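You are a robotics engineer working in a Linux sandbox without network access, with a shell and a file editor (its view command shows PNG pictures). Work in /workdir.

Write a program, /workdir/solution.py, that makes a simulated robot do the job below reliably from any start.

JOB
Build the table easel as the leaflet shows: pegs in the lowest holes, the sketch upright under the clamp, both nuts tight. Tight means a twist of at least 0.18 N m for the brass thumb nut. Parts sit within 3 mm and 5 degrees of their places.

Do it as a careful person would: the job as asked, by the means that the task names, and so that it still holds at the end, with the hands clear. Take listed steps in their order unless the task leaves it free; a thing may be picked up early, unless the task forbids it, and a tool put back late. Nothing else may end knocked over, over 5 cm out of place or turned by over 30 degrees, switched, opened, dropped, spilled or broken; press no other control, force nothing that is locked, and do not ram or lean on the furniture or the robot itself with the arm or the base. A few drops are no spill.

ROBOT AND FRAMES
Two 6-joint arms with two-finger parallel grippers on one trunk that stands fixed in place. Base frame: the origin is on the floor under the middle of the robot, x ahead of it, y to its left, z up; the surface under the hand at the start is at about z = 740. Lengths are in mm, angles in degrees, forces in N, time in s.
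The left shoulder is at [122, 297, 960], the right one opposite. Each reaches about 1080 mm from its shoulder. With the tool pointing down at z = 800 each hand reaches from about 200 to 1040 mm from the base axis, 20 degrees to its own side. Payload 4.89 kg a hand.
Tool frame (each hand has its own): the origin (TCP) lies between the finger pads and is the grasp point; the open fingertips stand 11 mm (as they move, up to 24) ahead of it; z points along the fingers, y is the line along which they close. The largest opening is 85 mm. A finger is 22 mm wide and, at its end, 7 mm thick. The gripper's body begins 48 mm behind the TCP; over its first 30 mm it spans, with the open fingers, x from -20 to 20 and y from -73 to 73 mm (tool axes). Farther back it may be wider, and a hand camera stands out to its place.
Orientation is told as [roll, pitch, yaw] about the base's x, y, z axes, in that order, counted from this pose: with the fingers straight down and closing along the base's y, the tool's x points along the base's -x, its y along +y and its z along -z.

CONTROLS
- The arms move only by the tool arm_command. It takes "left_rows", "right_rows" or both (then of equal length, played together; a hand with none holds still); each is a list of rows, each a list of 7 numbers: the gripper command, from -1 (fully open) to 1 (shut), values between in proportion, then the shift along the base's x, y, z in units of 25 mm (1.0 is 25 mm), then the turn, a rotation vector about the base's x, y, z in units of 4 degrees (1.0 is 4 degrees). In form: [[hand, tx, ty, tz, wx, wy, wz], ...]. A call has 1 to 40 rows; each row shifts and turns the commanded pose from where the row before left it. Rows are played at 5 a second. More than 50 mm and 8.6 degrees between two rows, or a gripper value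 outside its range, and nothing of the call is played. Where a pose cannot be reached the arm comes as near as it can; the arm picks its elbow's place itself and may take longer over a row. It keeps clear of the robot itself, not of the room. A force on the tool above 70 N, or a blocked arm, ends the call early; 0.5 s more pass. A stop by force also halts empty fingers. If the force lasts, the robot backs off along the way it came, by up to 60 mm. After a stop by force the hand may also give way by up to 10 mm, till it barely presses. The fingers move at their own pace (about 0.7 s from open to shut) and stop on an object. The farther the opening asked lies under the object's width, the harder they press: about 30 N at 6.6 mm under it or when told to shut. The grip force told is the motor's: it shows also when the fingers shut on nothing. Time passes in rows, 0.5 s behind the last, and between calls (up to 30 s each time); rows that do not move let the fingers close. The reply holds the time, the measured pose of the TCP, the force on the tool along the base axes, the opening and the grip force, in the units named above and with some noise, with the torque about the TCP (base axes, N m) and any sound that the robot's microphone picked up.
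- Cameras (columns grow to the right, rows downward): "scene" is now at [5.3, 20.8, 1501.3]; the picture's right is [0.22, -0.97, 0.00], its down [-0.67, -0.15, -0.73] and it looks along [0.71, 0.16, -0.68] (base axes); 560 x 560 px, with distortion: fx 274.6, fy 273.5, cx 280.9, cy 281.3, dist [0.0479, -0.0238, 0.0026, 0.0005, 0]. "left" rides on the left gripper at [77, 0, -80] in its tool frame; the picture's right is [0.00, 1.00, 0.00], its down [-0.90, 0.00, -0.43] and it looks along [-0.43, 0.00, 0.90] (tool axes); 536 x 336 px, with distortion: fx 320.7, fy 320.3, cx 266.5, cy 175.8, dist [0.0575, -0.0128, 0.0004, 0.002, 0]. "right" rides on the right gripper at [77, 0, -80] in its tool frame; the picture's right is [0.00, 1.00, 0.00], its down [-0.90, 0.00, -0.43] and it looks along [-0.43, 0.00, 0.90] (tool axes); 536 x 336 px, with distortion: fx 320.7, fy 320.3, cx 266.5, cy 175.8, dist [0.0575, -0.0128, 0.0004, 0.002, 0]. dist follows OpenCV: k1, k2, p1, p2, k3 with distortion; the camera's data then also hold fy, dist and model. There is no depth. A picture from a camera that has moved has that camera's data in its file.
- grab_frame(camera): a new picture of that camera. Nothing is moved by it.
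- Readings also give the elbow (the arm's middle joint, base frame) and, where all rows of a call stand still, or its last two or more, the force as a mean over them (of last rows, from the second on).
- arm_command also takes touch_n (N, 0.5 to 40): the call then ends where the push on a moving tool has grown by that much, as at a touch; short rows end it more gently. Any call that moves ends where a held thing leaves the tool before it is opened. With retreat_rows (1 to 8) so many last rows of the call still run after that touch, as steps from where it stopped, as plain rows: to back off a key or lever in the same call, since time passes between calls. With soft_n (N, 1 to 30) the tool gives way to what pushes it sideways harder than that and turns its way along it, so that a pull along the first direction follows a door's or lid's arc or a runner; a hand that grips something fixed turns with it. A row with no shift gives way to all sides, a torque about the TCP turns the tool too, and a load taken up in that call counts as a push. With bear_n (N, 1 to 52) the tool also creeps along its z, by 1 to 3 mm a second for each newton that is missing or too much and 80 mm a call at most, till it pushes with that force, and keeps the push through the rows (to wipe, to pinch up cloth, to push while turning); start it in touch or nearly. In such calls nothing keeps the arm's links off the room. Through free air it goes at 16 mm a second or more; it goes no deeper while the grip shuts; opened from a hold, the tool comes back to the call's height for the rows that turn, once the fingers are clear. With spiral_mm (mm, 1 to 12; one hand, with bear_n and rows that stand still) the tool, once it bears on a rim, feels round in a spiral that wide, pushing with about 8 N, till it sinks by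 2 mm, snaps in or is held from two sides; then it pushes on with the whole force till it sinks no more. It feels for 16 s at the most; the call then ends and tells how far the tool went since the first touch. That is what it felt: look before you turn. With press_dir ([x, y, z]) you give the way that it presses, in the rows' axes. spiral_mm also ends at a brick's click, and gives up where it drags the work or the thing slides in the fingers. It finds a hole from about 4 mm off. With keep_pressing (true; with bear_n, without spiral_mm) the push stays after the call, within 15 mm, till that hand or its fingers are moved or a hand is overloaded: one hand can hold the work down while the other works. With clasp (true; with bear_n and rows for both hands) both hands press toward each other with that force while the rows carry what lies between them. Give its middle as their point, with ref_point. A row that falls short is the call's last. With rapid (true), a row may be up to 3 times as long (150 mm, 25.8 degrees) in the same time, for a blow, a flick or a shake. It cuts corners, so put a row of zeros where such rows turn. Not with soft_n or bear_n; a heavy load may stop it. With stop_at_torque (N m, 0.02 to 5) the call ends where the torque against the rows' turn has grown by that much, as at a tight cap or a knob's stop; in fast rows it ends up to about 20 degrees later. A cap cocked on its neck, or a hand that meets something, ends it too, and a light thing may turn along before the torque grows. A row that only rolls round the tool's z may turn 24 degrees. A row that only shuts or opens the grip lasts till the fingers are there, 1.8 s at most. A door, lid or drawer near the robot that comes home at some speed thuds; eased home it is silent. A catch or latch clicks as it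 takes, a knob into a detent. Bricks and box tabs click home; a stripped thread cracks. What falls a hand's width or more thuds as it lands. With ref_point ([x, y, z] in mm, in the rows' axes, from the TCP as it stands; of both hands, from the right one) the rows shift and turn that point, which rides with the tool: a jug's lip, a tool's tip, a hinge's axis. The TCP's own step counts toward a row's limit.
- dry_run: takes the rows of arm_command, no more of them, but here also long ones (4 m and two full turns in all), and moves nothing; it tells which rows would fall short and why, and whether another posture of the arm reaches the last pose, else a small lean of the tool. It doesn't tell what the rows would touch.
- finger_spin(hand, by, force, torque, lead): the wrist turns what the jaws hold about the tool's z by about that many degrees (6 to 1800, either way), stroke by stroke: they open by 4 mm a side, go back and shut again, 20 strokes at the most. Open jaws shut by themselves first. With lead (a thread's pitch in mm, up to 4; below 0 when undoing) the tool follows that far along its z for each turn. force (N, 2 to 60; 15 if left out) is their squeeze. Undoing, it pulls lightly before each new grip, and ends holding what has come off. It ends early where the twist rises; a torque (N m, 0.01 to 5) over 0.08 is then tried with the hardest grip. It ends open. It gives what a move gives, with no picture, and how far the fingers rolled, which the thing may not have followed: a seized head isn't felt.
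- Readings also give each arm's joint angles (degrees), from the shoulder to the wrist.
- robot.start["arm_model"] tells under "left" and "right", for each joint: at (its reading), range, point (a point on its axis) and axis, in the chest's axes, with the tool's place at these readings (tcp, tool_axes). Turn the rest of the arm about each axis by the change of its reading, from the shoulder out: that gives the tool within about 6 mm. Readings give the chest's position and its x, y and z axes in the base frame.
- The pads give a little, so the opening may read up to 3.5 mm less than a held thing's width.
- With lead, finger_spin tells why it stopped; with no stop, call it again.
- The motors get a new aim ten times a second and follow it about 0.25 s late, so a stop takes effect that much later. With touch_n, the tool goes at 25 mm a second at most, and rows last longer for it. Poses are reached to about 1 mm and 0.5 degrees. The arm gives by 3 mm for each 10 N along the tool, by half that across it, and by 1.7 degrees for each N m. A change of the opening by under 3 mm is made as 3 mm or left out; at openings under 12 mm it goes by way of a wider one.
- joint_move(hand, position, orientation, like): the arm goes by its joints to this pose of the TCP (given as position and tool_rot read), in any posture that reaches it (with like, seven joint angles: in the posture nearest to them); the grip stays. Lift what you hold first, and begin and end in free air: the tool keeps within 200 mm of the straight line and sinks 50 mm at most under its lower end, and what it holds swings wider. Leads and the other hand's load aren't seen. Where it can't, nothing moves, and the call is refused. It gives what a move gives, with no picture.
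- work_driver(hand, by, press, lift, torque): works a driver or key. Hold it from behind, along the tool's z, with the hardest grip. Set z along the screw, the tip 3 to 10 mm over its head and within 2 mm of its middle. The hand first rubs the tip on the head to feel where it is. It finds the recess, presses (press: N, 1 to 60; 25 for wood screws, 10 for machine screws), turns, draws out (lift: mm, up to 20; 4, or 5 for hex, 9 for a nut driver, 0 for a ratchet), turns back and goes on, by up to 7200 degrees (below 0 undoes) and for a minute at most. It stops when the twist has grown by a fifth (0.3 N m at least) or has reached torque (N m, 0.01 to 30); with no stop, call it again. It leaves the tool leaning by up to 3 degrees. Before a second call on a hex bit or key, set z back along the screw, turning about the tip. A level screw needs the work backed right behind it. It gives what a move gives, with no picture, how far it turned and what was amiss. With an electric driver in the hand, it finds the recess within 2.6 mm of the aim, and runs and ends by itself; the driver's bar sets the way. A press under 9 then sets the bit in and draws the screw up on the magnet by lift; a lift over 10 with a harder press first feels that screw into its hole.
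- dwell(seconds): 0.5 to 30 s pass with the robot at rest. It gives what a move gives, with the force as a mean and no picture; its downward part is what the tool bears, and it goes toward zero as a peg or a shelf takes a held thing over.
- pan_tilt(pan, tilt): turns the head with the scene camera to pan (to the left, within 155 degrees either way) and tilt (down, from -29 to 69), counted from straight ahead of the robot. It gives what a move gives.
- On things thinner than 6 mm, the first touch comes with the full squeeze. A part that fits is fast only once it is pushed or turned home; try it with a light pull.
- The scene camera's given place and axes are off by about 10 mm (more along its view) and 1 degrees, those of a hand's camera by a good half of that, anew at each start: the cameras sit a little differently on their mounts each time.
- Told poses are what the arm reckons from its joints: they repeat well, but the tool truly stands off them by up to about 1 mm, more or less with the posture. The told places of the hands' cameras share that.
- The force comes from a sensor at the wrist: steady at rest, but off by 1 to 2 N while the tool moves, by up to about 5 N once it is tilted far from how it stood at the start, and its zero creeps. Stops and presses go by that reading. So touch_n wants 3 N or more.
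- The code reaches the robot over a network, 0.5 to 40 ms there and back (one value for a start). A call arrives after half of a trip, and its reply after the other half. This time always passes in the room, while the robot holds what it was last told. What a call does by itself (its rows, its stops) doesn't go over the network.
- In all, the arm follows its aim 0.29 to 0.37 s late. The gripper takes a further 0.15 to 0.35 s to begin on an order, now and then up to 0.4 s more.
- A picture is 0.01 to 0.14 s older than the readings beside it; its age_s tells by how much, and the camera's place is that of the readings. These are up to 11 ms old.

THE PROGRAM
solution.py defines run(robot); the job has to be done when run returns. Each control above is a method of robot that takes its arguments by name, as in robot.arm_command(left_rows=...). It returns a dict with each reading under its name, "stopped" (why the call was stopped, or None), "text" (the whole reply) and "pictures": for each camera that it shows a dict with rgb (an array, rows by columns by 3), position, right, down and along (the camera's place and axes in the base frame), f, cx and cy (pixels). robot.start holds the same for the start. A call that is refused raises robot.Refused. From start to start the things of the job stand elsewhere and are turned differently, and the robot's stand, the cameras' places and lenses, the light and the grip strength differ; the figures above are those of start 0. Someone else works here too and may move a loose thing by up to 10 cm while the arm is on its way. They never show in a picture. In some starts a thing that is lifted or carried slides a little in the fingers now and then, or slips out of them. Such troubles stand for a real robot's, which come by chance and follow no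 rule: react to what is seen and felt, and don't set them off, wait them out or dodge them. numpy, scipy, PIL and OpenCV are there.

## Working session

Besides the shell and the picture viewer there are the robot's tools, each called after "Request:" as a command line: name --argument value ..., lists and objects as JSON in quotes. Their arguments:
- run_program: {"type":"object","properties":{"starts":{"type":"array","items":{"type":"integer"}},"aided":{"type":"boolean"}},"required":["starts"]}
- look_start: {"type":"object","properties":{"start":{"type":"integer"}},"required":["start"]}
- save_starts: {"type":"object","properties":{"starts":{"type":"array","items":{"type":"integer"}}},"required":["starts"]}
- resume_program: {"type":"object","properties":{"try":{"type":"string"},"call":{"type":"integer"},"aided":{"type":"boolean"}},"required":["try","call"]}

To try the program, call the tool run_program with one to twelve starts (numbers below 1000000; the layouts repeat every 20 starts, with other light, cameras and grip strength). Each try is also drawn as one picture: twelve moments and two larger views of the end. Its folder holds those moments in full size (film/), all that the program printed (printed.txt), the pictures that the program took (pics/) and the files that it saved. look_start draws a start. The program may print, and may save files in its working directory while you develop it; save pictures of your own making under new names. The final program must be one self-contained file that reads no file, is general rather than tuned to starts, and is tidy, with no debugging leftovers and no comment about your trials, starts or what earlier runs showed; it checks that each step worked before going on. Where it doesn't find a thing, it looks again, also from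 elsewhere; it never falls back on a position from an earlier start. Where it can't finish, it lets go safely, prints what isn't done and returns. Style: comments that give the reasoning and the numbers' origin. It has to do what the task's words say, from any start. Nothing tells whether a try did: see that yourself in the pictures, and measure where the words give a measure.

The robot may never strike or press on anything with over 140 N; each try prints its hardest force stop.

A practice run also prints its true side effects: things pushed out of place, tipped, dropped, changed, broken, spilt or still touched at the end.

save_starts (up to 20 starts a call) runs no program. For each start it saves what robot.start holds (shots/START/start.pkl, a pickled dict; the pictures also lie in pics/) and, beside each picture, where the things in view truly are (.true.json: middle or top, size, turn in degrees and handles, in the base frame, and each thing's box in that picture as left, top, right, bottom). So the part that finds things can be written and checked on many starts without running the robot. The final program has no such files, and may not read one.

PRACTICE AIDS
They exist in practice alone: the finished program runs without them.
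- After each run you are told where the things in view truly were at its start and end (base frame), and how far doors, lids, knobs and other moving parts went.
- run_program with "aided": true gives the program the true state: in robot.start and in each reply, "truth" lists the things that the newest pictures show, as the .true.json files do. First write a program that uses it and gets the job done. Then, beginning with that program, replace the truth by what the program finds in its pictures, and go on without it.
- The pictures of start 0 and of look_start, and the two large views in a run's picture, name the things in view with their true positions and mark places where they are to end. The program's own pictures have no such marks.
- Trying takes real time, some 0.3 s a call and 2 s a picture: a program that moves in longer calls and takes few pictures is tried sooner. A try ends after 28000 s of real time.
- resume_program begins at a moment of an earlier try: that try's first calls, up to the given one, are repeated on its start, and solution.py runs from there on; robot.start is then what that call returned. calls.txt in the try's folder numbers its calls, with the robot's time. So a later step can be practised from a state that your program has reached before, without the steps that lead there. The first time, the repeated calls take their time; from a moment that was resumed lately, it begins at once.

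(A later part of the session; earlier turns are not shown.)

View /workdir/m0.png

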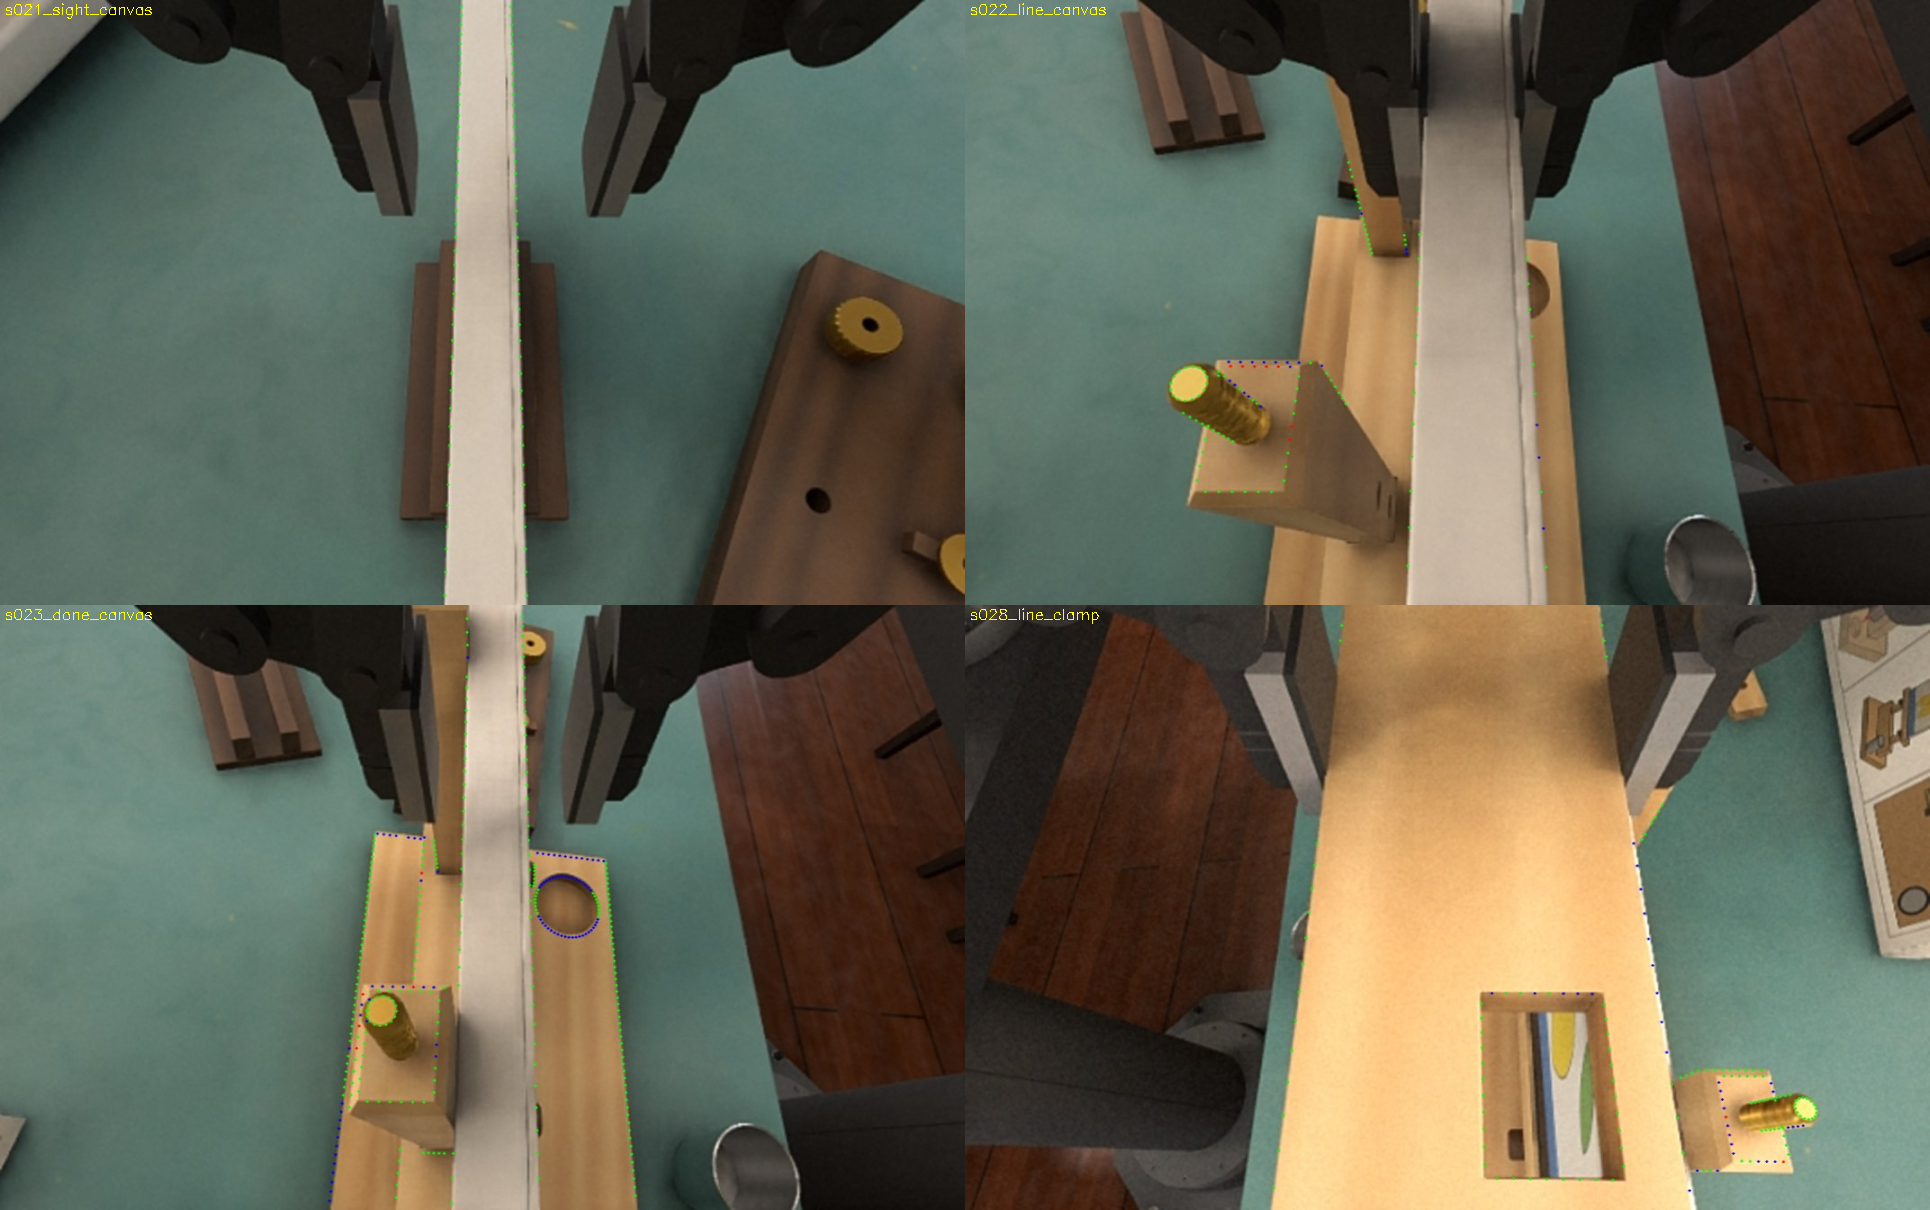

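```bash
cd /workdir/dev; cat p2_shapes.py; sed -n 1,75p p7_sight.py
```

```text
# ---------------------------------------------------------------------------
# Shapes: the edges by which a thing is seen, and the solids by which it hides
# other things and stands in the hand's way.
# ---------------------------------------------------------------------------
class Shape:
    def __init__(self):
        self.samples = []   # point, tangent, worth, normals of the two faces at the edge
        self.rounds = []    # cylinders and cones, whose outline depends on the viewpoint
        self.solids = []    # (pose, half sizes) of boxes

    def edge(self, a, b, n1, n2=None, step=4.0):
        a, b = np.asarray(a, float), np.asarray(b, float)
        length = np.linalg.norm(b - a)
        n = max(3, int(length / step))
        inset = min(1.5, 0.2 * length) / length     # corners blur into the next edge
        worth = min(1, 60 / length)                 # a long edge also fits when slid along itself
        for t in np.linspace(inset, 1 - inset, n):
            self.samples.append(np.r_[a + t * (b - a), (b - a) / length, worth, n1, n1 if n2 is None else n2])

    def box(self, size, pose, skip=()):
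        """A box; skip names faces or pairs of faces ("-z", "+y+z") that show no edges."""
        half = np.asarray(size, float) / 2
        self.solids.append((pose, half))
        for i, j in ((0, 1), (0, 2), (1, 2)):
            k = 3 - i - j
            for si, sj in itertools.product((-1, 1), repeat=2):
                fi, fj = "-+"[si > 0] + "xyz"[i], "-+"[sj > 0] + "xyz"[j]
                if fi in skip or fj in skip or fi + fj in skip:
                    continue
                ends = np.zeros((2, 3))
                ends[:, i], ends[:, j], ends[:, k] = si * half[i], sj * half[j], (-half[k], half[k])
                self.edge(*apply(pose, ends), si * pose[:3, i], sj * pose[:3, j])

    def rim(self, pose, width, depth):
        """The rim of a square hole in the face whose outward normal is the pose's z."""
        corners = apply(pose, np.array([[-1, -1, 0], [1, -1, 0], [1, 1, 0], [-1, 1, 0]]) * [width / 2, depth / 2, 0])
        for a, b in zip(corners, np.roll(corners, -1, 0)):
            self.edge(a, b, pose[:3, 2], step=2.0)

    def ring(self, pose, diameter, outer=False):
        """A round edge in the face whose outward normal is the pose's z."""
        for a in np.linspace(0, 2 * np.pi, int(np.clip(1.6 * diameter, 16, 56)), endpoint=False):
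            out = pose[:3, :3] @ [np.cos(a), np.sin(a), 0]
            n = pose[:3, 2]
            self.samples.append(np.r_[pose[:3, 3] + out * diameter / 2, np.cross(n, out), 1, n, out if outer else n])

    def round(self, pose, z0, z1, d0, d1=None):
        """The side of a cylinder or cone along the pose's z."""
        d1 = d0 if d1 is None else d1
        self.rounds.append((pose, z0, z1, d0 / 2, d1 / 2))

    def seen_from(self, eye):
        """The edge points that face an eye given in the shape's frame, with tangents and worths."""
        if not isinstance(self.samples, np.ndarray):
            self.samples = np.array(self.samples).reshape(-1, 13)
        s = self.samples
        to_eye = unit(eye - s[:, :3])
        facing = np.c_[(s[:, 7:10] * to_eye).sum(1), (s[:, 10:] * to_eye).sum(1)]
        blunt = np.abs((s[:, 7:10] * s[:, 10:]).sum(1) - 0.9) < 0.09     # these show only as an outline
        s = s[(facing.max(1) > 0.12) & ~(blunt & (facing.min(1) > 0))]
        rows = [s[:, :7]]
        for pose, z0, z1, r0, r1 in self.rounds:
            e = apply(inv(pose), eye)
            dist = np.hypot(e[0], e[1])
            r_eye = r0 + (r1 - r0) * (e[2] - z0) / (z1 - z0)
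            if dist < 1.2 * abs(r_eye) + 0.2 * abs(e[2] - z0):
                continue
            t = np.linspace(0.1, 0.9, max(4, int((z1 - z0) / 2)))[:, None]
            for side in (-1, 1):
                a = np.arctan2(e[1], e[0]) + side * np.arccos(r_eye / dist)
                p0, p1 = apply(pose, [[r * np.cos(a), r * np.sin(a), z] for r, z in ((r0, z0), (r1, z1))])
                rows.append(np.c_[p0 + t * (p1 - p0), np.tile([*unit(p1 - p0), 1], (len(t), 1))])
        rows = np.vstack(rows)
        return rows[:, :3], rows[:, 3:6], rows[:, 6]


def hidden(points, eye, solids, grow=-0.3):
    """Which points lie behind one of the boxes, seen from the eye."""
    out = np.zeros(len(points), bool)
    for pose, half in solids:
        back = inv(pose)
        p, e = apply(back, points), apply(back, eye)
        d = e - p
        d[np.abs(d) < 1e-9] = 1e-9
        t0, t1 = (-half - grow - p) / d, (half + grow - p) / d
        near, far = np.minimum(t0, t1).max(1), np.maximum(t0, t1).min(1)
        out |= (near < far) & (far > 0) & (near < 1)
    return out


def placed(shape, pose):
    """The shape's solids at a pose."""
    return [(pose @ p, half) for p, half in shape.solids]


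def corners(pose, half):
    return apply(pose, list(itertools.product(*[(-h, h) for h in half])))


# ---------------------------------------------------------------------------
# Finding things: by colour in a plan of the table, then exactly by their edges.
# ---------------------------------------------------------------------------
TEAL, GREY, WOOD, DARK, BRASS, FOUND, UNKNOWN = range(7)
# How far a resting thing's pose may be off, in mm and degrees. From afar, its height is better
# taken from what it lies on; close up, the arm's own error of up to 1 mm shows in it.
FROM_AFAR = (10, 10, 1e-3, 1e-3, 1e-3, 5)
CLOSE_UP = (10, 10, 0.7, 1e-3, 1e-3, 5)

# Kind: colour, the heights it may lie at, and the ways it can rest. The first of each is
# how the kit is laid out; the others count once the thing has fallen or is missed.
# Big things come first, as what they cover is left out of the search for the next.
LOOKS = {
    "base": (WOOD, [0], [shift()]),
    "leaflet": (GREY, [0], [shift()]),
    "canvas": (GREY, [8, 0], [shift(), rx(90), rx(-90)]),
    "block": (DARK, [0], [shift()]),
    "ledge": (WOOD, [0], [shift(), rx(173), rx(90), rx(-90)]),
    "clamp": (WOOD, [0], [shift(), FLIP, rx(90), rx(-90)]),
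    "upright": (WOOD, [0], [ry(90) @ rz(90), ry(90)]),
    "rail": (WOOD, [0], [shift(), rx(90)]),
    "cup": (GREY, [0], [shift(), FLIP, ry(86.3)]),
    "nut": (BRASS, [20, 0], [shift(), FLIP, ry(90)]),
    "washer": (BRASS, [28, 20, 0], [shift()]),
    "peg": (DARK, [0, 20], [shift(), ry(90)]),
}


def colours(view):
    """Each pixel's colour class. Against the table top, the first two tints are about
    (0.32, 0) for white and steel, (0.52, -0.33) for beech, (0.56, -0.22) for walnut and
    (0.58, -0.8) for brass; beech is lighter than the table and walnut darker."""
    red, blue, light = np.moveaxis(view.tints() - view.arm.teal, 2, 0)
    bare = np.hypot(red, blue) < 0.1
    light = light - (np.median(light[bare]) if bare.mean() > 0.03 else 0)     # the exposure follows the view
    # Where red is overexposed, the other two tints have to tell what is not table.
    red = np.where((view.rgb[..., 0] > 250) & ((blue < -0.15) | (light > 0.25)), np.maximum(red, 0.4), red)
    warm = (red > 0.2) & (blue < -0.22 * red)
    return np.select([view.blind, warm & (blue < -0.55), warm & (light > -0.15), warm, red > 0.18],
                     [UNKNOWN, BRASS, WOOD, DARK, GREY], TEAL).astype(np.uint8)


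def share(traces):
    """The share of the edge points that have a step within a pixel."""
    return sum(t.worth[np.abs(t.miss) < 1].sum() for t in traces) / (sum(t.worth.sum() for t in traces) + 3)


def fit(views, things, pivot, sigma, screens=(), reaches=(8, 4, 2.5)):
    """The move, along and about the pivot's axes, that lays the things on their edges
    together, and the share of the edges that are then met."""
    def move(x):
        return pivot @ twist(x) @ inv(pivot)

    pairs = list(itertools.product(views, things))
    x, traces = adjust([(v, t.shape, [*screens, *(s for o in things if o is not t for s in o.solids())]) for v, t in pairs],
                       lambda x: [inv(v.pose) @ move(x) @ t.pose for v, t in pairs], sigma, reaches)
    return move(x), share(traces)


def sketch_seen(views, pose):
    """From -1 to 1: whether the canvas's front shows the yellow lemons over the blue band.
    Its edges look the same from all sides, so this tells its front and its top."""
    votes = []
    for view in views:
        if unit(apply(inv(pose), view.pose[:3, 3]))[1] < -0.2:
            blue = view.tints()[..., 1] - view.arm.teal[1]
            for xs, z, low, high in (((-35, -20, 15, 30), 52, -9, -0.4), ((-80, -70, 70, 80), 9, 0.15, 9)):
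                uv = view.project(apply(pose, [(x, -8, z) for x in xs]))
                votes += [low < blue[int(v), int(u)] < high for u, v in uv[view.shows(uv)]]
    return (2 * sum(votes) - len(votes)) / (len(votes) + 2)


def figure(kind, rest):
```

```bash
cd /workdir/dev; sed -n 75,260p p7_sight.py; cat p6_room.py
```

```text
def figure(kind, rest):
    """A resting thing from above: its pose under the middle of its biggest solid's top,
    and that top's length, width and height."""
    if kind == "leaflet":       # it slopes, so only the strip along its foot is at one height
        return shift(0, -20, 0), 425, 40, 10
    solids = placed(SHAPES[kind], rest)
    floor = min(corners(*s)[:, 2].min() for s in solids)
    points = corners(*max(solids, key=lambda s: round(np.prod(s[1]))))
    length, width = np.ptp(points[:, :2], axis=0)
    if kind in ROUND and abs(rest[2, 2]) > 0.9:     # from the inscribed square to one of equal area
        length = width = 1.26 * width
    return moved(rest, [*-points[:, :2].mean(0), -floor]), length, width, points[:, 2].max() - floor


def distinct(found, apart):
    """Of rows (score, place, ...), best first, those that lie apart from all better ones."""
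    kept = []
    for row in sorted(found, key=lambda row: -row[0]):
        if all(np.hypot(*(row[1] - other[1])[:2, 3]) > apart for other in kept):
            kept.append(row)
    return kept


def locate(views, kind, places, screens):
    """How a fallen thing lies over one of the places on the table: the share of its edges met,
    and its pose. It may lean on something, but needs 0.08 more of its edges to be believed so."""
    def trial(place, rest, leaning):
        under = figure(kind, rest)[0]
        sigma = (10, 10, 6, 12, 12, 12) if leaning else (10, 10, 0.7, 1e-3, 1e-3, 12)
        move, edges = fit(views, [Thing(kind, place @ under)], place, sigma, screens, (14, 8, 4, 2.5))
        pose = move @ place @ under
        middle = Thing(kind, pose).middle()
        buried = hidden(middle[None], middle + Z, screens)[0]
        sketch = sketch_seen(views, pose) if kind == "canvas" else 0
        return edges - 0.08 * leaning - buried + 0.2 * sketch, pose, move @ place, rest

    _, heights, rests = LOOKS[kind]
    found = [trial(place @ shift(0, 0, lift) @ rz(yaw), rest, False)
             for place, lift, rest in itertools.product(places, {0, 20, *heights}, rests)
             for yaw in range(0, 360, 180 if kind not in ROUND else 360 if abs(rest[2, 2]) > 0.9 else 30)]
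    found.sort(key=lambda row: -row[0])
    tilts = [shift()] + [turn(sign * np.array(v)) for sign in (-1, 1) for v in ((16, 0, 0), (0, 6, 0), (0, 14, 0))]
    found += [trial(level, tilt @ rest, True) for _, _, level, rest in found[:4] for tilt in tilts]
    return max(found, key=lambda row: row[0])[:2]


class Plan:
    """The table from above, pieced together from several views."""
    CELL = 2.0
    XS, YS = np.arange(300, 1260, CELL), np.arange(-760, 840, CELL)

    def __init__(self, views, table):
        self.views, self.table = views, table
        self.labels = [colours(v) for v in views]
        # The table top is the hull of the biggest teal patch; all beside it is left out.
        patches, n = ndimage.label(ndimage.binary_opening(self.layer({TEAL: 1}, 0) > 0.5, iterations=3))
        if not n:
            raise Trouble("the table is not in view")
        cells = np.argwhere(patches == 1 + np.bincount(patches.ravel())[1:].argmax())
        self.top = cv2.convexHull(cells.astype(np.int32))[:, 0] * self.CELL + [self.XS[0], self.YS[0]]
        for view, label in zip(views, self.labels):
            hits = view.at_height(np.indices(label.shape[::-1]).T, table)
            label[(inset(self.top, hits[:, :2]) < 0).reshape(label.shape)] = UNKNOWN

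    def layer(self, worth, height):
        """For each cell at that height, the mean worth of the colours that the views show;
        those worth None are left out."""
        worth = np.array([worth.get(colour, 0) for colour in range(UNKNOWN)] + [None], np.float32)
        coarse = [axis.reshape(-1, 8).mean(1) for axis in (self.XS, self.YS)]
        grid = np.stack(np.meshgrid(*coarse, self.table + height, indexing="ij"), -1).reshape(-1, 3)
        votes, seen = 0.0, 0.0
        for view, label in zip(self.views, self.labels):
            uv = view.project(grid).astype(np.float32).reshape(len(coarse[0]), -1, 2)
            cells = cv2.remap(label, cv2.resize(uv, (len(self.YS), len(self.XS))), None, cv2.INTER_NEAREST,
                              borderValue=UNKNOWN)
            votes, seen = votes + np.nan_to_num(worth)[cells], seen + np.isfinite(worth)[cells]
        return (votes / (seen + 0.2)).astype(np.float32)

    def search(self, colour, length, width, height):
        """Up to four places where a patch of that colour and size stands out from a 6 mm band
        round it, each with a score that is 1 for a full patch on the bare table."""
        # What is found already may hide a thing, but for brass it is rather the ground under
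        # it. Where brass mirrors the lamp, it is as pale as beech.
        others = {FOUND: -0.5, DARK: -0.5, WOOD: 0.25} if colour == BRASS else {FOUND: None}
        layer = self.layer({**others, TEAL: -0.5, colour: 0.5}, height)
        space = min(2 + 0.1 * width, 8)
        sizes = [tuple(int((s + 2 * g) / self.CELL) | 1 for s in (width, length)) for g in (0, space, space + 6)]
        areas = np.prod(sizes, axis=1).astype(np.float32)
        side = int(np.hypot(*layer.shape))
        peaks = []
        for yaw in np.arange(0, 180, 4) if length > 1.3 * width else [0]:
            M = cv2.getRotationMatrix2D((layer.shape[1] / 2, layer.shape[0] / 2), -yaw, 1)
            M[:, 2] += (side - np.array(layer.shape[::-1])) / 2
            turned = cv2.warpAffine(layer, M, (side, side))
            inner, middle, outer = (cv2.boxFilter(turned, -1, s, normalize=False) for s in sizes)
            scores = inner / areas[0] - (outer - middle) / (areas[2] - areas[1])
            for _ in range(4):
                _, score, _, at = cv2.minMaxLoc(scores)
                cv2.circle(scores, at, sizes[1][0], -1, -1)
                j, i = cv2.invertAffineTransform(M) @ [*at, 1]
                peaks.append((score, shift(self.XS[0] + i * self.CELL, self.YS[0] + j * self.CELL, self.table) @ rz(yaw)))
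        least = max(0.12, 0.75 * max(score for score, _ in peaks))
        return distinct([peak for peak in peaks if peak[0] > least], 0.5 * length)[:4]

    def candidates(self, kind, anywhere):
        """Likely poses of a thing: the patch's score and place, and the pose under it."""
        colour, heights, rests = LOOKS[kind]
        for lift, rest in itertools.product(*([heights, rests] if anywhere else [heights[:1], rests[:1]])):
            under, length, width, height = figure(kind, rest)
            for score, place in self.search(colour, length, width, lift + height):
                for yaw in (0, 180) if length > 1.3 * width else [0]:
                    yield score, place @ rz(yaw) @ shift(0, 0, lift), under

    def find(self, kind, screens, anywhere=False):
        """Where a thing may be, best first: a merit from 0 to 1, the place, and its pose there."""
        found = []
        for score, place, under in self.candidates(kind, anywhere):
            move, edges = fit(self.views, [Thing(kind, place @ under)], place, FROM_AFAR, screens)
            place = move @ place
            sketch = sketch_seen(self.views, place @ under) if kind == "canvas" else 0
            found.append((np.sqrt(score * edges) + 0.2 * sketch, place, place @ under))
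        return distinct(found, 40)

    def brass(self, pose):
        """How much of a 12 mm square, 6 mm over the pose, shows brass."""
        i, j = ((pose[:2, 3] - [self.XS[0], self.YS[0]]) / self.CELL).astype(int)
        return self.layer({BRASS: 1, FOUND: None}, pose[2, 3] + 6 - self.table)[i - 3:i + 4, j - 3:j + 4].mean()

    def strike_out(self, thing):
        """Leave out of further searches what a found thing covers, but for what lies on the
        block or on the front of the base."""
        for view, label in zip(self.views, self.labels):
            own = view.covered(thing.solids(), 3)
            if thing.kind == "block":
                own &= label == DARK
            if thing.kind == "base":
                own &= (label == WOOD) | ~view.covered([(thing.pose @ shift(0, -36, PLATE), (116, 40, 1))], 0)
            label[own] = FOUND


def inset(polygon, points):
    """How far each point lies inside a convex polygon that runs anticlockwise."""
    inward = unit(np.roll(polygon, -1, 0) - polygon)[:, ::-1] * [-1, 1]
    return (points @ inward.T - (polygon * inward).sum(1)).min(1)


def calibrate(arm, views, base, screens=()):
    """Measure the camera's mount and the base's pose together from views of the base, and
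    in a second round also from the finger pads, which tie the camera to the TCP. Each view
    may be off by the arm's own error: 0.5 mm and 0.1 degrees. Returns the base's pose and
    the share of its edges that were met."""
    pads = [(copy.copy(v), pad_shape(v.width), ()) for v in views]
    for view, _, _ in pads:
        view.blind = np.zeros_like(view.blind)

    def base_at(x):
        return base @ shift(*x[6:9]) @ rz(x[9])

    def poses(x):
        camera = arm.mount @ twist(x[:6])
        return [inv(v.tool @ twist(slip) @ camera) @ base_at(x)
                for v, slip in zip(views, x[10:].reshape(-1, 6))] + [inv(camera)] * len(pads)

    def by_pads(mount):
        x, traces = adjust(pads, lambda x: [inv(moved(mount, x))] * len(pads), [3, 3, 3], (6, 3, 2.5))
        return share(traces), moved(mount, x)

    sigma = [5, 5, 8, 0.8, 0.8, 0.8, 10, 10, 1.5, 3] + [0.5, 0.5, 0.5, 0.1, 0.1, 0.1] * len(views)
    for more, reaches in (([], (20, 14, 8, 4, 2.5)), (pads, (5, 2.5, 2.5))):
        if more:    # a pad has parallel edges 1 mm apart, so its fit starts from several sides
            starts = [moved(arm.mount, step) for step in itertools.product((-2, 2), (0,), (-3, 0, 3))]
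            arm.mount = max(map(by_pads, starts), key=lambda found: found[0])[1]
            for view in views:
                view.hang()
        x, traces = adjust([(v, SHAPES["base"], screens) for v in views] + more, poses, sigma, reaches)
        base, arm.mount = base_at(x), arm.mount @ twist(x[:6])
        for view in views:
            view.hang()
    log("  pads", share(traces[len(views):]))  #DEV
    return base, share(traces[:len(views)])


# ---------------------------------------------------------------------------
# What stands where, and ways for an arm between those things.
# ---------------------------------------------------------------------------
class Thing:
    def __init__(self, kind, pose, shape=None):
        self.kind, self.pose = kind, pose
        self.shape = shape or SHAPES[kind]
        self.held = None        # its pose in the tool frame while it is carried
        self.place = None       # its pose in the base's frame once it is built in
        self.turned = 0         # of a nut: how far it is screwed on, in degrees

    def solids(self):
        return placed(self.shape, self.pose)

    def hull(self):
        """Points on its solids' edges, in its own frame, at most 15 mm apart."""
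        points = []
        for pose, half in self.shape.solids:
            grid = [np.linspace(-h, h, 2 + int(h / 7.5)) for h in half]
            cloud = np.array(list(itertools.product(*grid)))
            points.append(apply(pose, cloud[(np.abs(cloud) > half - 1e-6).sum(1) >= 2]))
        return np.vstack(points)

    def outline(self):
        return np.vstack([corners(*solid) for solid in self.solids()])

    def middle(self):
        return (self.outline().min(0) + self.outline().max(0)) / 2

    def footprint(self, border=0):
        centre, size, angle = cv2.minAreaRect(self.outline()[:, :2].astype(np.float32))
        return centre, (size[0] + 2 * border, size[1] + 2 * border), angle


class Obstacles:
    """Boxes, balls and the table top, for measuring how near an arm comes to them."""

    def __init__(self, solids, balls, table):
        solids = solids + [(shift(0, 0, table - 100), np.array([2000.0, 2000.0, 100.0]))]
        back = np.array([inv(pose) for pose, _ in solids])
        self.axes, self.origins = back[:, :3, :3].reshape(-1, 3).T, back[:, :3, 3].ravel()
        self.half = np.ravel([half for _, half in solids])
        self.balls = np.reshape(balls, (-1, 4))

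    def gaps(self, balls):
        out = (np.abs(balls[:, :3] @ self.axes + self.origins) - self.half).reshape(len(balls), -1, 3)
        to_boxes = np.sqrt((np.maximum(out, 0) ** 2).sum(2).min(1))
        to_balls = (cdist(balls[:, :3], self.balls[:, :3]) - self.balls[:, 3]).min(1, initial=np.inf)
        return np.minimum(to_boxes, to_balls) - balls[:, 3]


class Room:
    def __init__(self, robot):
        self.arms = [Arm(robot, "left"), Arm(robot, "right")]
        self.table = 740.0      # as the task tells it, until the cameras have measured it
        self.top = None         # the table top's outline
        self.things = []

    def other(self, arm):
        return self.arms[arm is self.arms[0]]

    def solids(self, but=()):
        """The boxes of all things; those in a hand are first moved to where it is now."""
        for arm in self.arms:
            if arm.load:
                arm.load.pose = arm.pose @ arm.load.held
        return [s for t in self.things if t not in but for s in t.solids()]

    def obstacles(self, arm, but=(), other_at=None):
        """All that is in an arm's way, with the other arm where it is, or at the given poses."""
        other, balls = self.other(arm), []
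        for pose in other_at or [other.pose]:
            posture = other.posture(pose)
            if posture:     # with 6 mm for the doubt in the arms' model
                balls += [b + [0, 0, 0, 6] for b in other.balls(pose, other.width, posture[1]) if b[3] > 7.5]
        return Obstacles(self.solids([arm.load, *but]), balls, self.table)

    def clearances(self, arm, poses, obstacles, width=None, load=None, close=False):
        """Yields the clearance at each pose; -inf where the arm cannot follow.
        load: points that ride along, in the tool frame. close: the fingertips are meant to
        come near and their place is well known, so their clearance counts four times."""
        last = None
        for T in poses:
            posture = arm.posture(T)
            # A jump of 60 degrees between neighbouring poses means a way across a joint's stop.
            if posture is None or arm.slack(posture[0]) < 3 or (last is not None and np.abs(posture[0] - last).max() > 60):
                yield -np.inf
                return
            last = posture[0]
            balls = arm.balls(T, max(arm.width, arm.opening) if width is None else width, posture[1])
            if load is not None:
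                balls = np.vstack([balls, np.c_[apply(T, load), np.zeros(len(load))]])
            yield (obstacles.gaps(balls) * np.where(close & (balls[:, 3] < 9), 4, 1)).min()

    def room_along(self, *way, enough=-np.inf, **options):
        """The least of the clearances, or the first that is not enough."""
        least = np.inf
        for room in self.clearances(*way, **options):
            least = min(least, room)
            if least < enough:
                break
        return least

    def route(self, arm, goal, but=(), start=None):
        """Poses that lead to the goal clear of everything: straight if that is free, else
        lifted, else by way of the open air in front of the arm's shoulder."""
        start = arm.aim if start is None else start
        obstacles = self.obstacles(arm, but)
        load = None if arm.load is None else apply(arm.load.held, arm.load.hull())
        ends = [self.room_along(arm, [T], obstacles, load=load) for T in (start, goal)]
        if ends[1] <= 0:
            return None

        def raised(T):
            return [T, T @ shift(0, 0, -70)] + [moved(T, (0, 0, dz)) for dz in (60, 130, 210, 300) if T[2, 3] + dz < self.table + 520]

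        hubs = [None]
        for x, y, z in ((520, 250, 400), (520, 0, 420), (480, 380, 250), (650, 250, 480), (400, 200, 300)):
            for T in (start, goal, DOWN):
                hubs.append(T.copy())
                hubs[-1][:3, 3] = x, arm.sign * y, self.table + z
        ways = [[T for T in (start, a, hub, b, goal) if T is not None]
                for a in raised(start) for b in raised(goal) for hub in hubs]
        ways.sort(key=lambda w: np.linalg.norm(np.diff([T[:3, 3] for T in w], axis=0), axis=1).sum() + 150 * len(w))
        legs = {}

        def need(T, margin, gain):
            """25 mm is kept in the open. At an end and straight above it, nearly what the end
            itself has will do; any way aside has to gain room as it goes."""
            return min(margin, *(room - 2 + gain * np.hypot(*(T - end)[:2, 3]) for end, room in zip((start, goal), ends)))

        def leg(A, B, *rule):
            key = A.tobytes(), B.tobytes(), rule
            if key not in legs:
                legs[key] = [] if np.allclose(A, B) else None
                for spin in (0, 1, -1) if legs[key] is None else ():
                    poses = [A] + between(A, B, 20, 6, spin)
                    if all(room >= need(T, *rule) for T, room in zip(poses, self.clearances(arm, poses, obstacles, load=load))):
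                        legs[key] = between(A, B, 40, 8, spin)
                        break
            return legs[key]

        for rule in ((25, 0.25), (10, 0.05)):
            log("  route", rule) if rule[0] < 25 else 0  #DEV
            for way in ways:
                poses = []
                for A, B in zip(way, way[1:]):
                    part = leg(A, B, *rule)
                    if part is None:
                        break
                    poses += part + part[-1:]       # a row's rest keeps the corner from being cut
                else:
                    return poses or [goal]
        return None

    def guard_allows(self, arm, poses, busy):
        """Whether the robot's own guard, which keeps the arms wider apart than their shapes
        need, lets one arm go through the poses and then the other through the busy ones."""
        other = self.other(arm)
        poses = [moved(poses[0], (0, 150 * arm.sign, 150))] + poses
        reply = arm.robot.dry_run(**{arm.side + "_rows": arm.rows(poses + poses[-1:] * len(busy)),
                                     other.side + "_rows": other.rows([other.aim] * len(poses) + busy)})
        log("  guard", reply["text"][:150])  #DEV
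        return not any(key.endswith("would fall short") for key in reply)

    def travel(self, arm, goal, but=()):
        poses = self.route(arm, goal, but)
        if poses is None:
            raise Trouble("no free way for the %s arm" % arm.side)
        stopped = arm.play(poses)
        if stopped:
            raise Trouble("the %s arm stopped on its way: %s" % (arm.side, stopped))
        # A stop or a press leaves the robot's own aim unknown by some mm. In free air the
        # pose shows it again, to the 1 mm and 0.5 degrees within which poses are reached.
        off, askew = gap(arm.aim, arm.pose)
        log("  arrived", off, askew)  #DEV
        if off > 1.2 or askew > 0.5:
            arm.aim = arm.pose
```

```bash
cd /workdir; grep -h "take canvas" runs/03[5-9]*/log.txt runs/042*/log.txt | awk '{print $4,$6,$8,$10}' | sort | uniq -c; cat dev/t_plan.py; ls dev/*.py | tr '\n' ' '
```

```text
      2 right -0.0 0.0 38
      1 right -0.5 0.0 38
      2 right -0.7 0.0 38
      2 right -0.8 0.0 38
      2 right -0.9 0.0 38
      1 right -1.0 0.0 38
      2 right -1.1 0.0 38
      1 right -1.2 0.0 38
      1 right -1.3 0.0 38
      1 right -2.2 0.0 38
      1 right -2.3 0.0 38
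      2 right -2.6 0.0 38
      1 right -2.8 0.0 38
      2 right -3.1 0.0 38
      3 right -5.1 2.2 38
      1 right -6.6 2.2 38
      1 right -8.3 2.2 38
     11 right 0.0 0.0 38
# kinematic rehearsal of the whole job on the surveyed layouts
from offline import *
import time,traceback
g=load('x_dev.py'); globals().update(g); DEV['shots']=False; g['extra']=lambda a:''
def play(self,poses,**o):
    if poses: self.aim=self.pose=poses[-1]
    self.width=self.hold.grip.width if self.load else self.opening
    self.robot.rows+=len(poses)
Arm.play=play; Arm.look=lambda s:None
def jaws(self,o):
    self.opening=o; self.width=max(o,self.robot.w); self.squeeze=30
Arm.jaws=jaws
class Sim(Job):
    def sight(s,arm,thing): pass
    def guard_allows(s,*a): return True
    def in_hand(s,arm,v): return 1
    def take(s,thing,hold):
        hold.arm.robot.w=hold.grip.width; s.note+=' %s:%s%.0f'%(thing.kind[:3],hold.arm.side[0].upper(),hold.merit); Job.take(s,thing,hold)
    def set_down(s,arm,spot,doubt=False):
        t=arm.load; s.note+='>(%d,%d)'%tuple(spot[:2,3]); return Job.set_down(s,arm,spot)
    def seat(s,arm):
        turned=arm.hold.place; t=arm.load; f=FITTINGS[t.kind]; goal=s.base.pose@turned
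        s.travel(arm,s.station(goal,inv(t.held),f,f.looks[0]))
        if t.kind=='peg': h=s.other(arm); s.brace(h,goal,inv(t.held)); h.line(h.way_out)
        arm.line(goal@shift(0,0,f.stop)@inv(t.held)); s.let_go(arm,arm.aim@shift(0,0,-50)); t.place=EASEL@inv(FEET)@turned if t.kind=='upright' else turned; t.pose=s.base.pose@t.place; s.park(s.other(arm))
V='-v' in sys.argv
g['log']=print if V else lambda *a:setattr(W,'note',W.note+' ~') if a[0]=='  route' else None
for s in [int(a) for a in sys.argv[1:] if a!='-v']:
    t0=time.time(); r=FakeRobot(s); r.rows=0; W=Sim(r); W.note=''; lay=pickle.load(open(f'lay{s}.pkl','rb')); W.top=lay['top']
    W.things=[Thing(k,T) for k,T in lay['things'] if k not in('nut','washer')]; W.base=W.things[0]; W.base.place=shift(); W.base.pose=moved(W.base.pose,(0,0,740-W.base.pose[2,3])); W.table=740.
    B=[t for t in W.things if t.kind=='block'][0]
    if B.pose[1,0]>0: B.pose=B.pose@rz(180)
    B.pose=moved(B.pose,(0,0,W.table-B.pose[2,3]))
    W.things+=[Thing(k,B.pose@T) for k in('nut','washer') for T in SEATS[k]]
    for t in W.things:
        low=t.outline()[:,2].min()-W.table
        if abs(low)<5.5: t.pose=moved(t.pose,(0,0,-low))
    try:
        W.place_base(); W.note+=' base(%d,%d,%d)'%(*W.base.pose[:2,3],heading(W.base.pose[:3,0])+90)
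        W.prepare(); W.note+=' |'
        for k,p in STEPS: W.build(k,p)
    except Trouble as e: W.note+='  !!!! '+str(e)
    print(s,W.note,'rows',r.rows,'%.0fs'%(time.time()-t0),flush=True)
dev/build.py dev/e40.py dev/e41.py dev/e42.py dev/e43.py dev/e44.py dev/e45.py dev/ed.py dev/geo.py dev/layouts.py dev/lib0.py dev/lp.py dev/m1.py dev/m2.py dev/m3.py dev/m4.py dev/m5.py dev/meas.py dev/mont.py dev/offline.py dev/p1_geometry.py dev/p2_shapes.py dev/p3_parts.py dev/p4_fit.py dev/p5_arm.py dev/p6_room.py dev/p7_sight.py dev/p8_hands.py dev/p9_job.py dev/t_67.py dev/t_70.py dev/t_70b.py dev/t_71.py dev/t_72.py dev/t_72b.py dev/t_72c.py dev/t_75.py dev/t_89.py dev/t_89b.py dev/t_89c.py dev/t_90.py dev/t_bad.py dev/t_br.py dev/t_brass.py dev/t_cal.py dev/t_cal2.py dev/t_cal3.py dev/t_cmp.py dev/t_col.py dev/t_cup.py dev/t_cup2.py dev/t_cup3.py dev/t_dbg.py dev/t_find.py dev/t_hand.py dev/t_hunt.py dev/t_ik.py dev/t_inhand.py dev/t_inhand2.py dev/t_lab.py dev/t_lab2.py dev/t_lies.py dev/t_list.py dev/t_loc.py dev/t_looks.py dev/t_pads.py dev/t_pads2.py dev/t_pads3.py dev/t_peg.py dev/t_plan.py dev/t_plan65.py dev/t_reach.py dev/t_st.py dev/t_stud.py dev/t_stud2.py dev/t_survey.py dev/t_up69.py dev/vw.py dev/x1.py dev/x2.py dev/x3.py dev/x4.py dev/x5.py dev/x_common.py dev/x_dev.py dev/y1.py dev/y2.py dev/z_absent.py dev/z_cup.py dev/z_drop.py dev/z_force.py dev/z_skim.py dev/z_torque.py 
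```

```bash
cd /workdir; grep -h -A1 -E "^ *[0-9.]+ +\[" runs/03[5-9]*/log.txt runs/04*/log.txt | grep "fingers rolled" | sed -E "s/.*# (left|right) \[//; s/\] \[.*//" | sort | uniq -c | sort -rn
```

```text
     10 'fingers rolled: 980.0', 'strokes: 6'
      9 'fingers rolled: 940.0', 'strokes: 6'
      7 'fingers rolled: 950.0', 'strokes: 6'
      5 'fingers rolled: 910.0', 'strokes: 6'
      4 'fingers rolled: 1030.0', 'strokes: 7'
      3 'fingers rolled: 990.0', 'strokes: 7'
      3 'fingers rolled: 920.0', 'strokes: 6'
      3 'fingers rolled: 1180.0', 'strokes: 7'
      3 'fingers rolled: 1150.0', 'strokes: 7'
      3 'fingers rolled: 1060.0', 'strokes: 7'
      2 'fingers rolled: 960.0', 'strokes: 6'
      2 'fingers rolled: 900.0', 'strokes: 6'
      2 'fingers rolled: 1170.0', 'strokes: 7'
      2 'fingers rolled: 1120.0', 'strokes: 7'
      2 'fingers rolled: 1110.0', 'strokes: 7'
      2 'fingers rolled: 1090.0', 'strokes: 7'
      2 'fingers rolled: 1040.0', 'strokes: 7'
      2 'fingers rolled: 1020.0', 'strokes: 7'
      2 'fingers rolled: 1010.0', 'strokes: 7'
      1 'heard: thud, thud, thud', 'fingers rolled: 90.0', 'strokes: 2', 'stopped: the grip shut on nothing'
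      1 'heard: thud', 'fingers rolled: 40.0', 'strokes: 1', 'stopped: the grip shut on nothing'
      1 'heard: thud', 'fingers rolled: 180.0', 'strokes: 2', 'stopped: the grip shut on nothing'
      1 'heard: thud', 'fingers rolled: 120.0', 'strokes: 2', 'stopped: the grip shut on nothing'
      1 'fingers rolled: 930.0', 'strokes: 6'
      1 'fingers rolled: 1200.0', 'strokes: 7'
      1 'fingers rolled: 1130.0', 'strokes: 7'
      1 'fingers rolled: 1100.0', 'strokes: 7'
      1 'fingers rolled: 1070.0', 'strokes: 7'
      1 'fingers rolled: 1000.0', 'strokes: 7'
```

```bash
cd /workdir; grep -B3 "shut on nothing" runs/03[5-9]*/log.txt runs/04*/log.txt | sed 's/  */ /g; s#runs/##; s#/log.txt##' | cut -c1-170; python3 - <<'E'
import re,glob
for f in sorted(glob.glob('/workdir/runs/03[5-9]*/log.txt')+glob.glob('/workdir/runs/04*/log.txt')):
    L=open(f).read().split('\n'); out=[]
    for i,l in enumerate(L):
        if 'fingers rolled' in l and re.match(r' *[0-9.]+ +\[',L[i-1]):
            n=[float(x) for x in re.findall(r'-?\d+\.?\d*',L[i-1])]
            r=float(re.search(r'rolled: ([-\d.]+)',l)[1]); s=int(re.search(r'strokes: (\d+)',l)[1])
            out.append('%.1f/%.0fN/%d%s'%(n[3],n[9],r-150*(s-1) if 'nothing' not in l else r,'!!' if 'nothing' in l else ''))
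    if out: print(f.split('/')[3][:3]+':'+f.split('start')[1][:-8],*out,end=' ; ')
E
```

```text
039_start89- 725.8 [ 0.63 -0.28 10.36 0.2 -0.09 -0.02] [0. 0. 0.] [0. 0. 0.] 26.90
039_start89- 726.6 [ 0.86 0.28 7.51 0.2 -0.09 -0.02] [0.24 0.31 1.28] [-0.09 0.05 0.02] 26.90
039_start89- 727.4 [ 0.95 0.21 7.39 0.3 -0.18 -0.03] [0.25 0.19 4.82] [-0.02 0.04 -0. ] 26.90
039_start89: 748.9 # left ['heard: thud, thud, thud', 'fingers rolled: 90.0', 'strokes: 2', 'stopped: the grip shut on nothing'] [2. 1.1 4.8] 26.90
--
039_start89- 895.6 [ 0.1 0.38 10.03 0.11 -0.11 0.4 ] [0. 0. 0.] [0. 0. 0.] 26.90
039_start89- 896.4 [-0.17 -0.25 7.46 0.01 -0.11 0.4 ] [ 0.46 -0.24 0.15] [0.04 0.07 0. ] 26.90
039_start89- 897.4 [-0.09 0.1 6.91 0.11 -0.11 0.4 ] [0.58 0.15 4.52] [-0.08 0.05 0.01] 26.90
039_start89: 919.3 # left ['heard: thud', 'fingers rolled: 180.0', 'strokes: 2', 'stopped: the grip shut on nothing'] [2.1 0.7 4.1] 26.90
--
039_start89-1482.5 [ 0.44 0.14 8.98 0.26 0.16 -0.15] [0. 0. 0.] [0. 0. 0.] 26.40
039_start89-1483.3 [ 0.43 0.93 7.3 0.26 0.16 -0.15] [0.16 0.14 1.15] [-0.04 0.01 0.02] 26.40
039_start89-1484.1 [ 0.41 0.72 7.04 0.4 0.12 -0.16] [0.24 0.25 6.58] [-0.04 0. 0.03] 26.40
039_start89:1505.1 # left ['heard: thud', 'fingers rolled: 120.0', 'strokes: 2', 'stopped: the grip shut on nothing'] [3. 0.8 6.2] 26.40
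--
042_start97- 818.9 mate [ 0.19 0.05 0.34 -0.03 -0.01 0. ] 0.81 top [ 0.11 0.06 -0.1 ]
042_start97- 824.9 [ 0.82 0.2 10.61 0.11 -0.22 0.2 ] [0. 0. 0.] [0. 0. 0.] 26.80
042_start97- 825.8 [ 0.94 -0.37 8.77 0.11 -0.22 0.2 ] [-0.12 0.32 3.11] [-0.08 -0.04 0. ] 26.80
042_start97: 845.3 # right ['heard: thud', 'fingers rolled: 40.0', 'strokes: 1', 'stopped: the grip shut on nothing'] [ 1.3 -0.6 2.7] 26.80
035:71 4.7/5N/160 6.7/1N/180 ; 035:73 6.9/4N/230 7.1/5N/160 ; 035:74 6.5/4N/130 6.1/6N/200 ; 035:75 5.7/7N/230 ; 035:76 7.1/5N/270 6.5/5N/200 ; 035:77 5.8/8N/190 6.3/4N/190 ; 035:79 6.4/7N/230 ; 035:80 5.3/5N/210 5.6/7N/190 ; 035:81 4.6/5N/110 5.4/7N/250 ; 035:82 4.6/3N/250 6.6/3N/200 ; 036:83 5.7/7N/210 5.7/8N/190 ; 036:84 7.6/5N/160 6.3/3N/230 ; 037:78 6.6/4N/270 7.6/6N/300 ; 038:81 4.6/4N/110 5.3/5N/250 ; 039:85 5.9/2N/230 6.2/9N/90 ; 039:86 5.2/7N/130 6.5/9N/190 ; 039:87 5.7/7N/100 5.8/7N/200 ; 039:88 7.2/4N/280 6.8/4N/190 ; 039:89 7.4/5N/90!! 6.9/5N/180!! 7.0/7N/120!! ; 039:90 6.3/7N/280 5.5/7N/130 ; 039:91 7.4/6N/160 6.1/3N/150 ; 039:92 6.1/9N/220 5.9/4N/170 ; 039:93 6.6/4N/230 6.0/7N/160 ; 039:94 6.7/8N/160 6.5/3N/200 ; 039:95 5.6/7N/230 5.7/7N/210 ; 039:96 6.0/2N/120 6.1/8N/170 ; 041:89 6.1/5N/90 5.2/5N/190 ; 042:120 7.6/4N/210 6.0/3N/190 ; 042:121 4.9/4N/140 6.4/3N/230 ; 042:122 7.1/4N/280 6.4/3N/200 ; 042:123 5.5/7N/130 6.2/7N/190 ; 042:124 6.5/5N/160 5.6/7N/140 ; 042:125 6.7/3N/230 6.5/8N/90 ; 042:126 6.7/5N/230 5.9/9N/190 ; 042:127 6.2/3N/220 5.8/7N/200 ; 042:128 6.4/3N/190 6.3/4N/200 ; 042:97 6.7/3N/160 8.8/3N/40!! 7.7/4N/150 ; 042:98 6.8/4N/170 6.3/9N/170 ; 042:99 6.0/3N/230 5.1/6N/120 ; 
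```

```bash
cd /workdir/dev; python3 - <<'E'
from ed import sub
sub('p3_parts.py','''def rail_shape():''','''def canvas_shape():
    """Close up, only an end of its top tells where it is lengthwise, so the ends get as many
    points as the long edges have worth."""
    s = plain_shape(CANVAS)
    for side in (-1, 1):
        s.edge(*(CANVAS * (side / 2, y, 1) for y in (-0.5, 0.5)), Z, side * X, step=0.9)
    return s


def rail_shape():''')
sub('p3_parts.py','"canvas": plain_shape(CANVAS),','"canvas": canvas_shape(),')
sub('p8_hands.py','''        "canvas": plain(shift(0, 0, CANVAS[2] - 35), CANVAS[1], cants=[0]),
''','''        # The canvas is held off its middle, so that one of its ends is in the camera's view.
        "canvas": [(way @ shift(-aside, 0, CANVAS[2] - 35), CANVAS[1], lean, 0, abs(lean) / 8)
                   for way in all_round(180) for lean, aside in ((0, 20), (18, 28), (35, 29), (-18, 7))],
''')
sub('p9_job.py','''    undone = job.flaws''','''    log("TRUTH", [(t["name"], t["centre"], t["yaw"], t["tilt"]) for t in robot.grab_frame(camera="scene").get("truth", [])])  #DEV
    undone = job.flaws''')
E
cat > z_catch.py <<'E'
_insert=Job.insert
def roll_room(arm,sign):
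    a=0
    while a<350:
        p=arm.posture(arm.pose@rz(sign*(a+10))); q0=arm.posture(arm.pose@rz(sign*a))
        if p is None or arm.slack(p[0])<6 and abs(p[0][-1])>160 or abs(p[0][-1]-q0[0][-1])>60: break
        a+=10
    return a
def roll(arm,goal,by,name):
    held=arm.load.held; n=max(int(abs(by)/8)+1,1); A=arm.aim
    arm.play([A@held@rz(-a)@inv(held) for a in np.linspace(0,by,n+1)[1:]],bear_n=4)
    log('  X',name,by,(inv(goal)@arm.pose@held)[:3,3],arm.force@goal[:3,:3],arm.torque,arm.reply['stopped'])
def insert(self,arm,goal,fitting):
    if arm.load.kind!='nut': return _insert(self,arm,goal,fitting)
    thing=arm.load; rng=np.random.default_rng(int(arm.reply['time_s']))
    for r in (rng.uniform(1.2,3),0):
        a=rng.uniform(0,6.28); aim=goal@shift(r*np.cos(a),r*np.sin(a))
        arm.settle(aim@shift(0,0,11)@inv(thing.held)); idle=arm.force,arm.torque
        log('  X try',r,'idle',arm.force@goal[:3,:3],'q',arm.posture(arm.pose)[0][-1])
        left=self.press(arm,aim,fitting,idle); log('  X touch',left)
        ahead=roll_room(arm,1); back=max(0,240-ahead)
        arm.play([arm.aim]*4,bear_n=4); log('  X bear',(inv(goal)@arm.pose@thing.held)[:3,3],arm.force@goal[:3,:3])
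        if back: roll(arm,goal,-back,'back')
        roll(arm,goal,120,'on'); roll(arm,goal,120,'on')
        P=arm.aim
        for h in (1,2,3):
            st=arm.line(moved(P,h*goal[:3,2]),1,rest=3,touch_n=5)
            log('  X pull',h,(inv(goal)@arm.pose@thing.held)[:3,3],arm.force@goal[:3,:3],'vs idle',(arm.force-idle[0])@goal[:3,2],bool(st))
            if st or (arm.force-idle[0])@goal[:3,2]<-4: break
        arm.line(P,1)
        arm.play([arm.aim]*4,bear_n=4); log('  X bear',(inv(goal)@arm.pose@thing.held)[:3,3],arm.force@goal[:3,:3])
        if r:
            roll(arm,goal,-240,'undo')
            if ahead<240: roll(arm,goal,-20,'undo')
            st=arm.line(moved(arm.pose,4*goal[:3,2]),1,rest=2,touch_n=5); log('  X lifted',(inv(goal)@arm.pose@thing.held)[:3,3],(arm.force-idle[0])@goal[:3,2],bool(st))
            if st: return
Job.insert=insert
E
python3 build.py >/dev/null; (python3 t_plan.py 0 1 2 3 4 5 6 7 8 9 > /tmp/a.txt 2>&1 &  python3 t_plan.py 10 11 12 13 14 15 16 17 18 19 > /tmp/b.txt 2>&1; wait); cat /tmp/a.txt /tmp/b.txt | sed -E 's/.*(can:[LR][-0-9]+).*(rows.*)/\1 \2/' | tr '\n' ';'; grep -c '!!!!' /tmp/a.txt /tmp/b.txt; grep -c '~' /tmp/a.txt /tmp/b.txt
```

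```text
can:R-6 rows 1134 21s;can:R-7 rows 1364 40s;can:R-4 rows 1265 24s;can:R-4 rows 1123 25s;can:R-8 rows 1557 42s;can:R-5 rows 1212 24s;can:R-4 rows 1202 34s;can:R-4 rows 1132 28s;can:R-4 rows 1128 21s;can:R-14 rows 1189 27s;can:R-5 rows 1279 30s;can:R-5 rows 1327 25s;can:R-4 rows 1163 27s;can:R-4 rows 1278 31s;can:R-4 rows 1113 31s;can:R-6 rows 1228 31s;can:R-5 rows 1132 23s;can:R-4 rows 1212 24s;can:R-5 rows 1210 37s;can:R-5 rows 1065 22s;/tmp/a.txt:0
/tmp/b.txt:0
/tmp/a.txt:3
/tmp/b.txt:1
```

```bash
cd /workdir/dev; cat > t_cv.py <<'E'
# far-survey merit and error of the canvas with the dense ends, on kept tour views
from vw import *
import sys
for run in sys.argv[1:]:
    st=pickle.load(open(f'/workdir/runs/{run}/state_00.pkl','rb'))
    vs=[]
    for n in range(1,13):
        W,a,v=load(None,f'/workdir/runs/{run}/v{n:03d}.pkl'); a.mount,a.teal=st['arms'][a.side=='right'][:2]; v.hang(); vs.append(v)
    plan=Plan(vs,st['table']); th=[Thing(k,p) for k,p,_ in st['things'] if k in('base','leaflet')]
    for t in th: plan.strike_out(t)
    old=[p for k,p,_ in st['things'] if k=='canvas'][0]; out=[]
    for sh in (plain_shape(CANVAS),canvas_shape()):
        SHAPES['canvas']=sh
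        f=plan.find('canvas',[s for t in th for s in t.solids()])
        out+=['%.2f'%f[0][0],untwist(inv(old)@f[0][2])[[0,1,5]],['%.2f'%x[0] for x in f[1:2]]]
    print(run,*out)
E
python3 t_cv.py 042_start97 042_start98 042_start99 042_start120 042_start124 042_start128 042_start125 042_start122
```

```text
042_start97 0.85 [ 0.  0. -0.] [] 0.88 [ 0.21  0.01 -0.  ] []
042_start98 0.86 [ 0.  0. -0.] [] 0.87 [-0.03 -0.    0.01] []
042_start99 0.87 [ 0.  0. -0.] [] 0.88 [-0.02 -0.    0.  ] []
042_start120 0.87 [-0.  0.  0.] [] 0.87 [ 0.16  0.04 -0.01] []
042_start124 0.87 [-0.  0. -0.] [] 0.87 [ 0.18 -0.01 -0.01] []
042_start128 0.83 [0. 0. 0.] [] 0.85 [-0.16 -0.    0.  ] []
042_start125 0.83 [0. 0. 0.] [] 0.84 [-0.05 -0.    0.01] []
042_start122 0.85 [ 0. -0. -0.] [] 0.86 [-0.06 -0.    0.01] []
```

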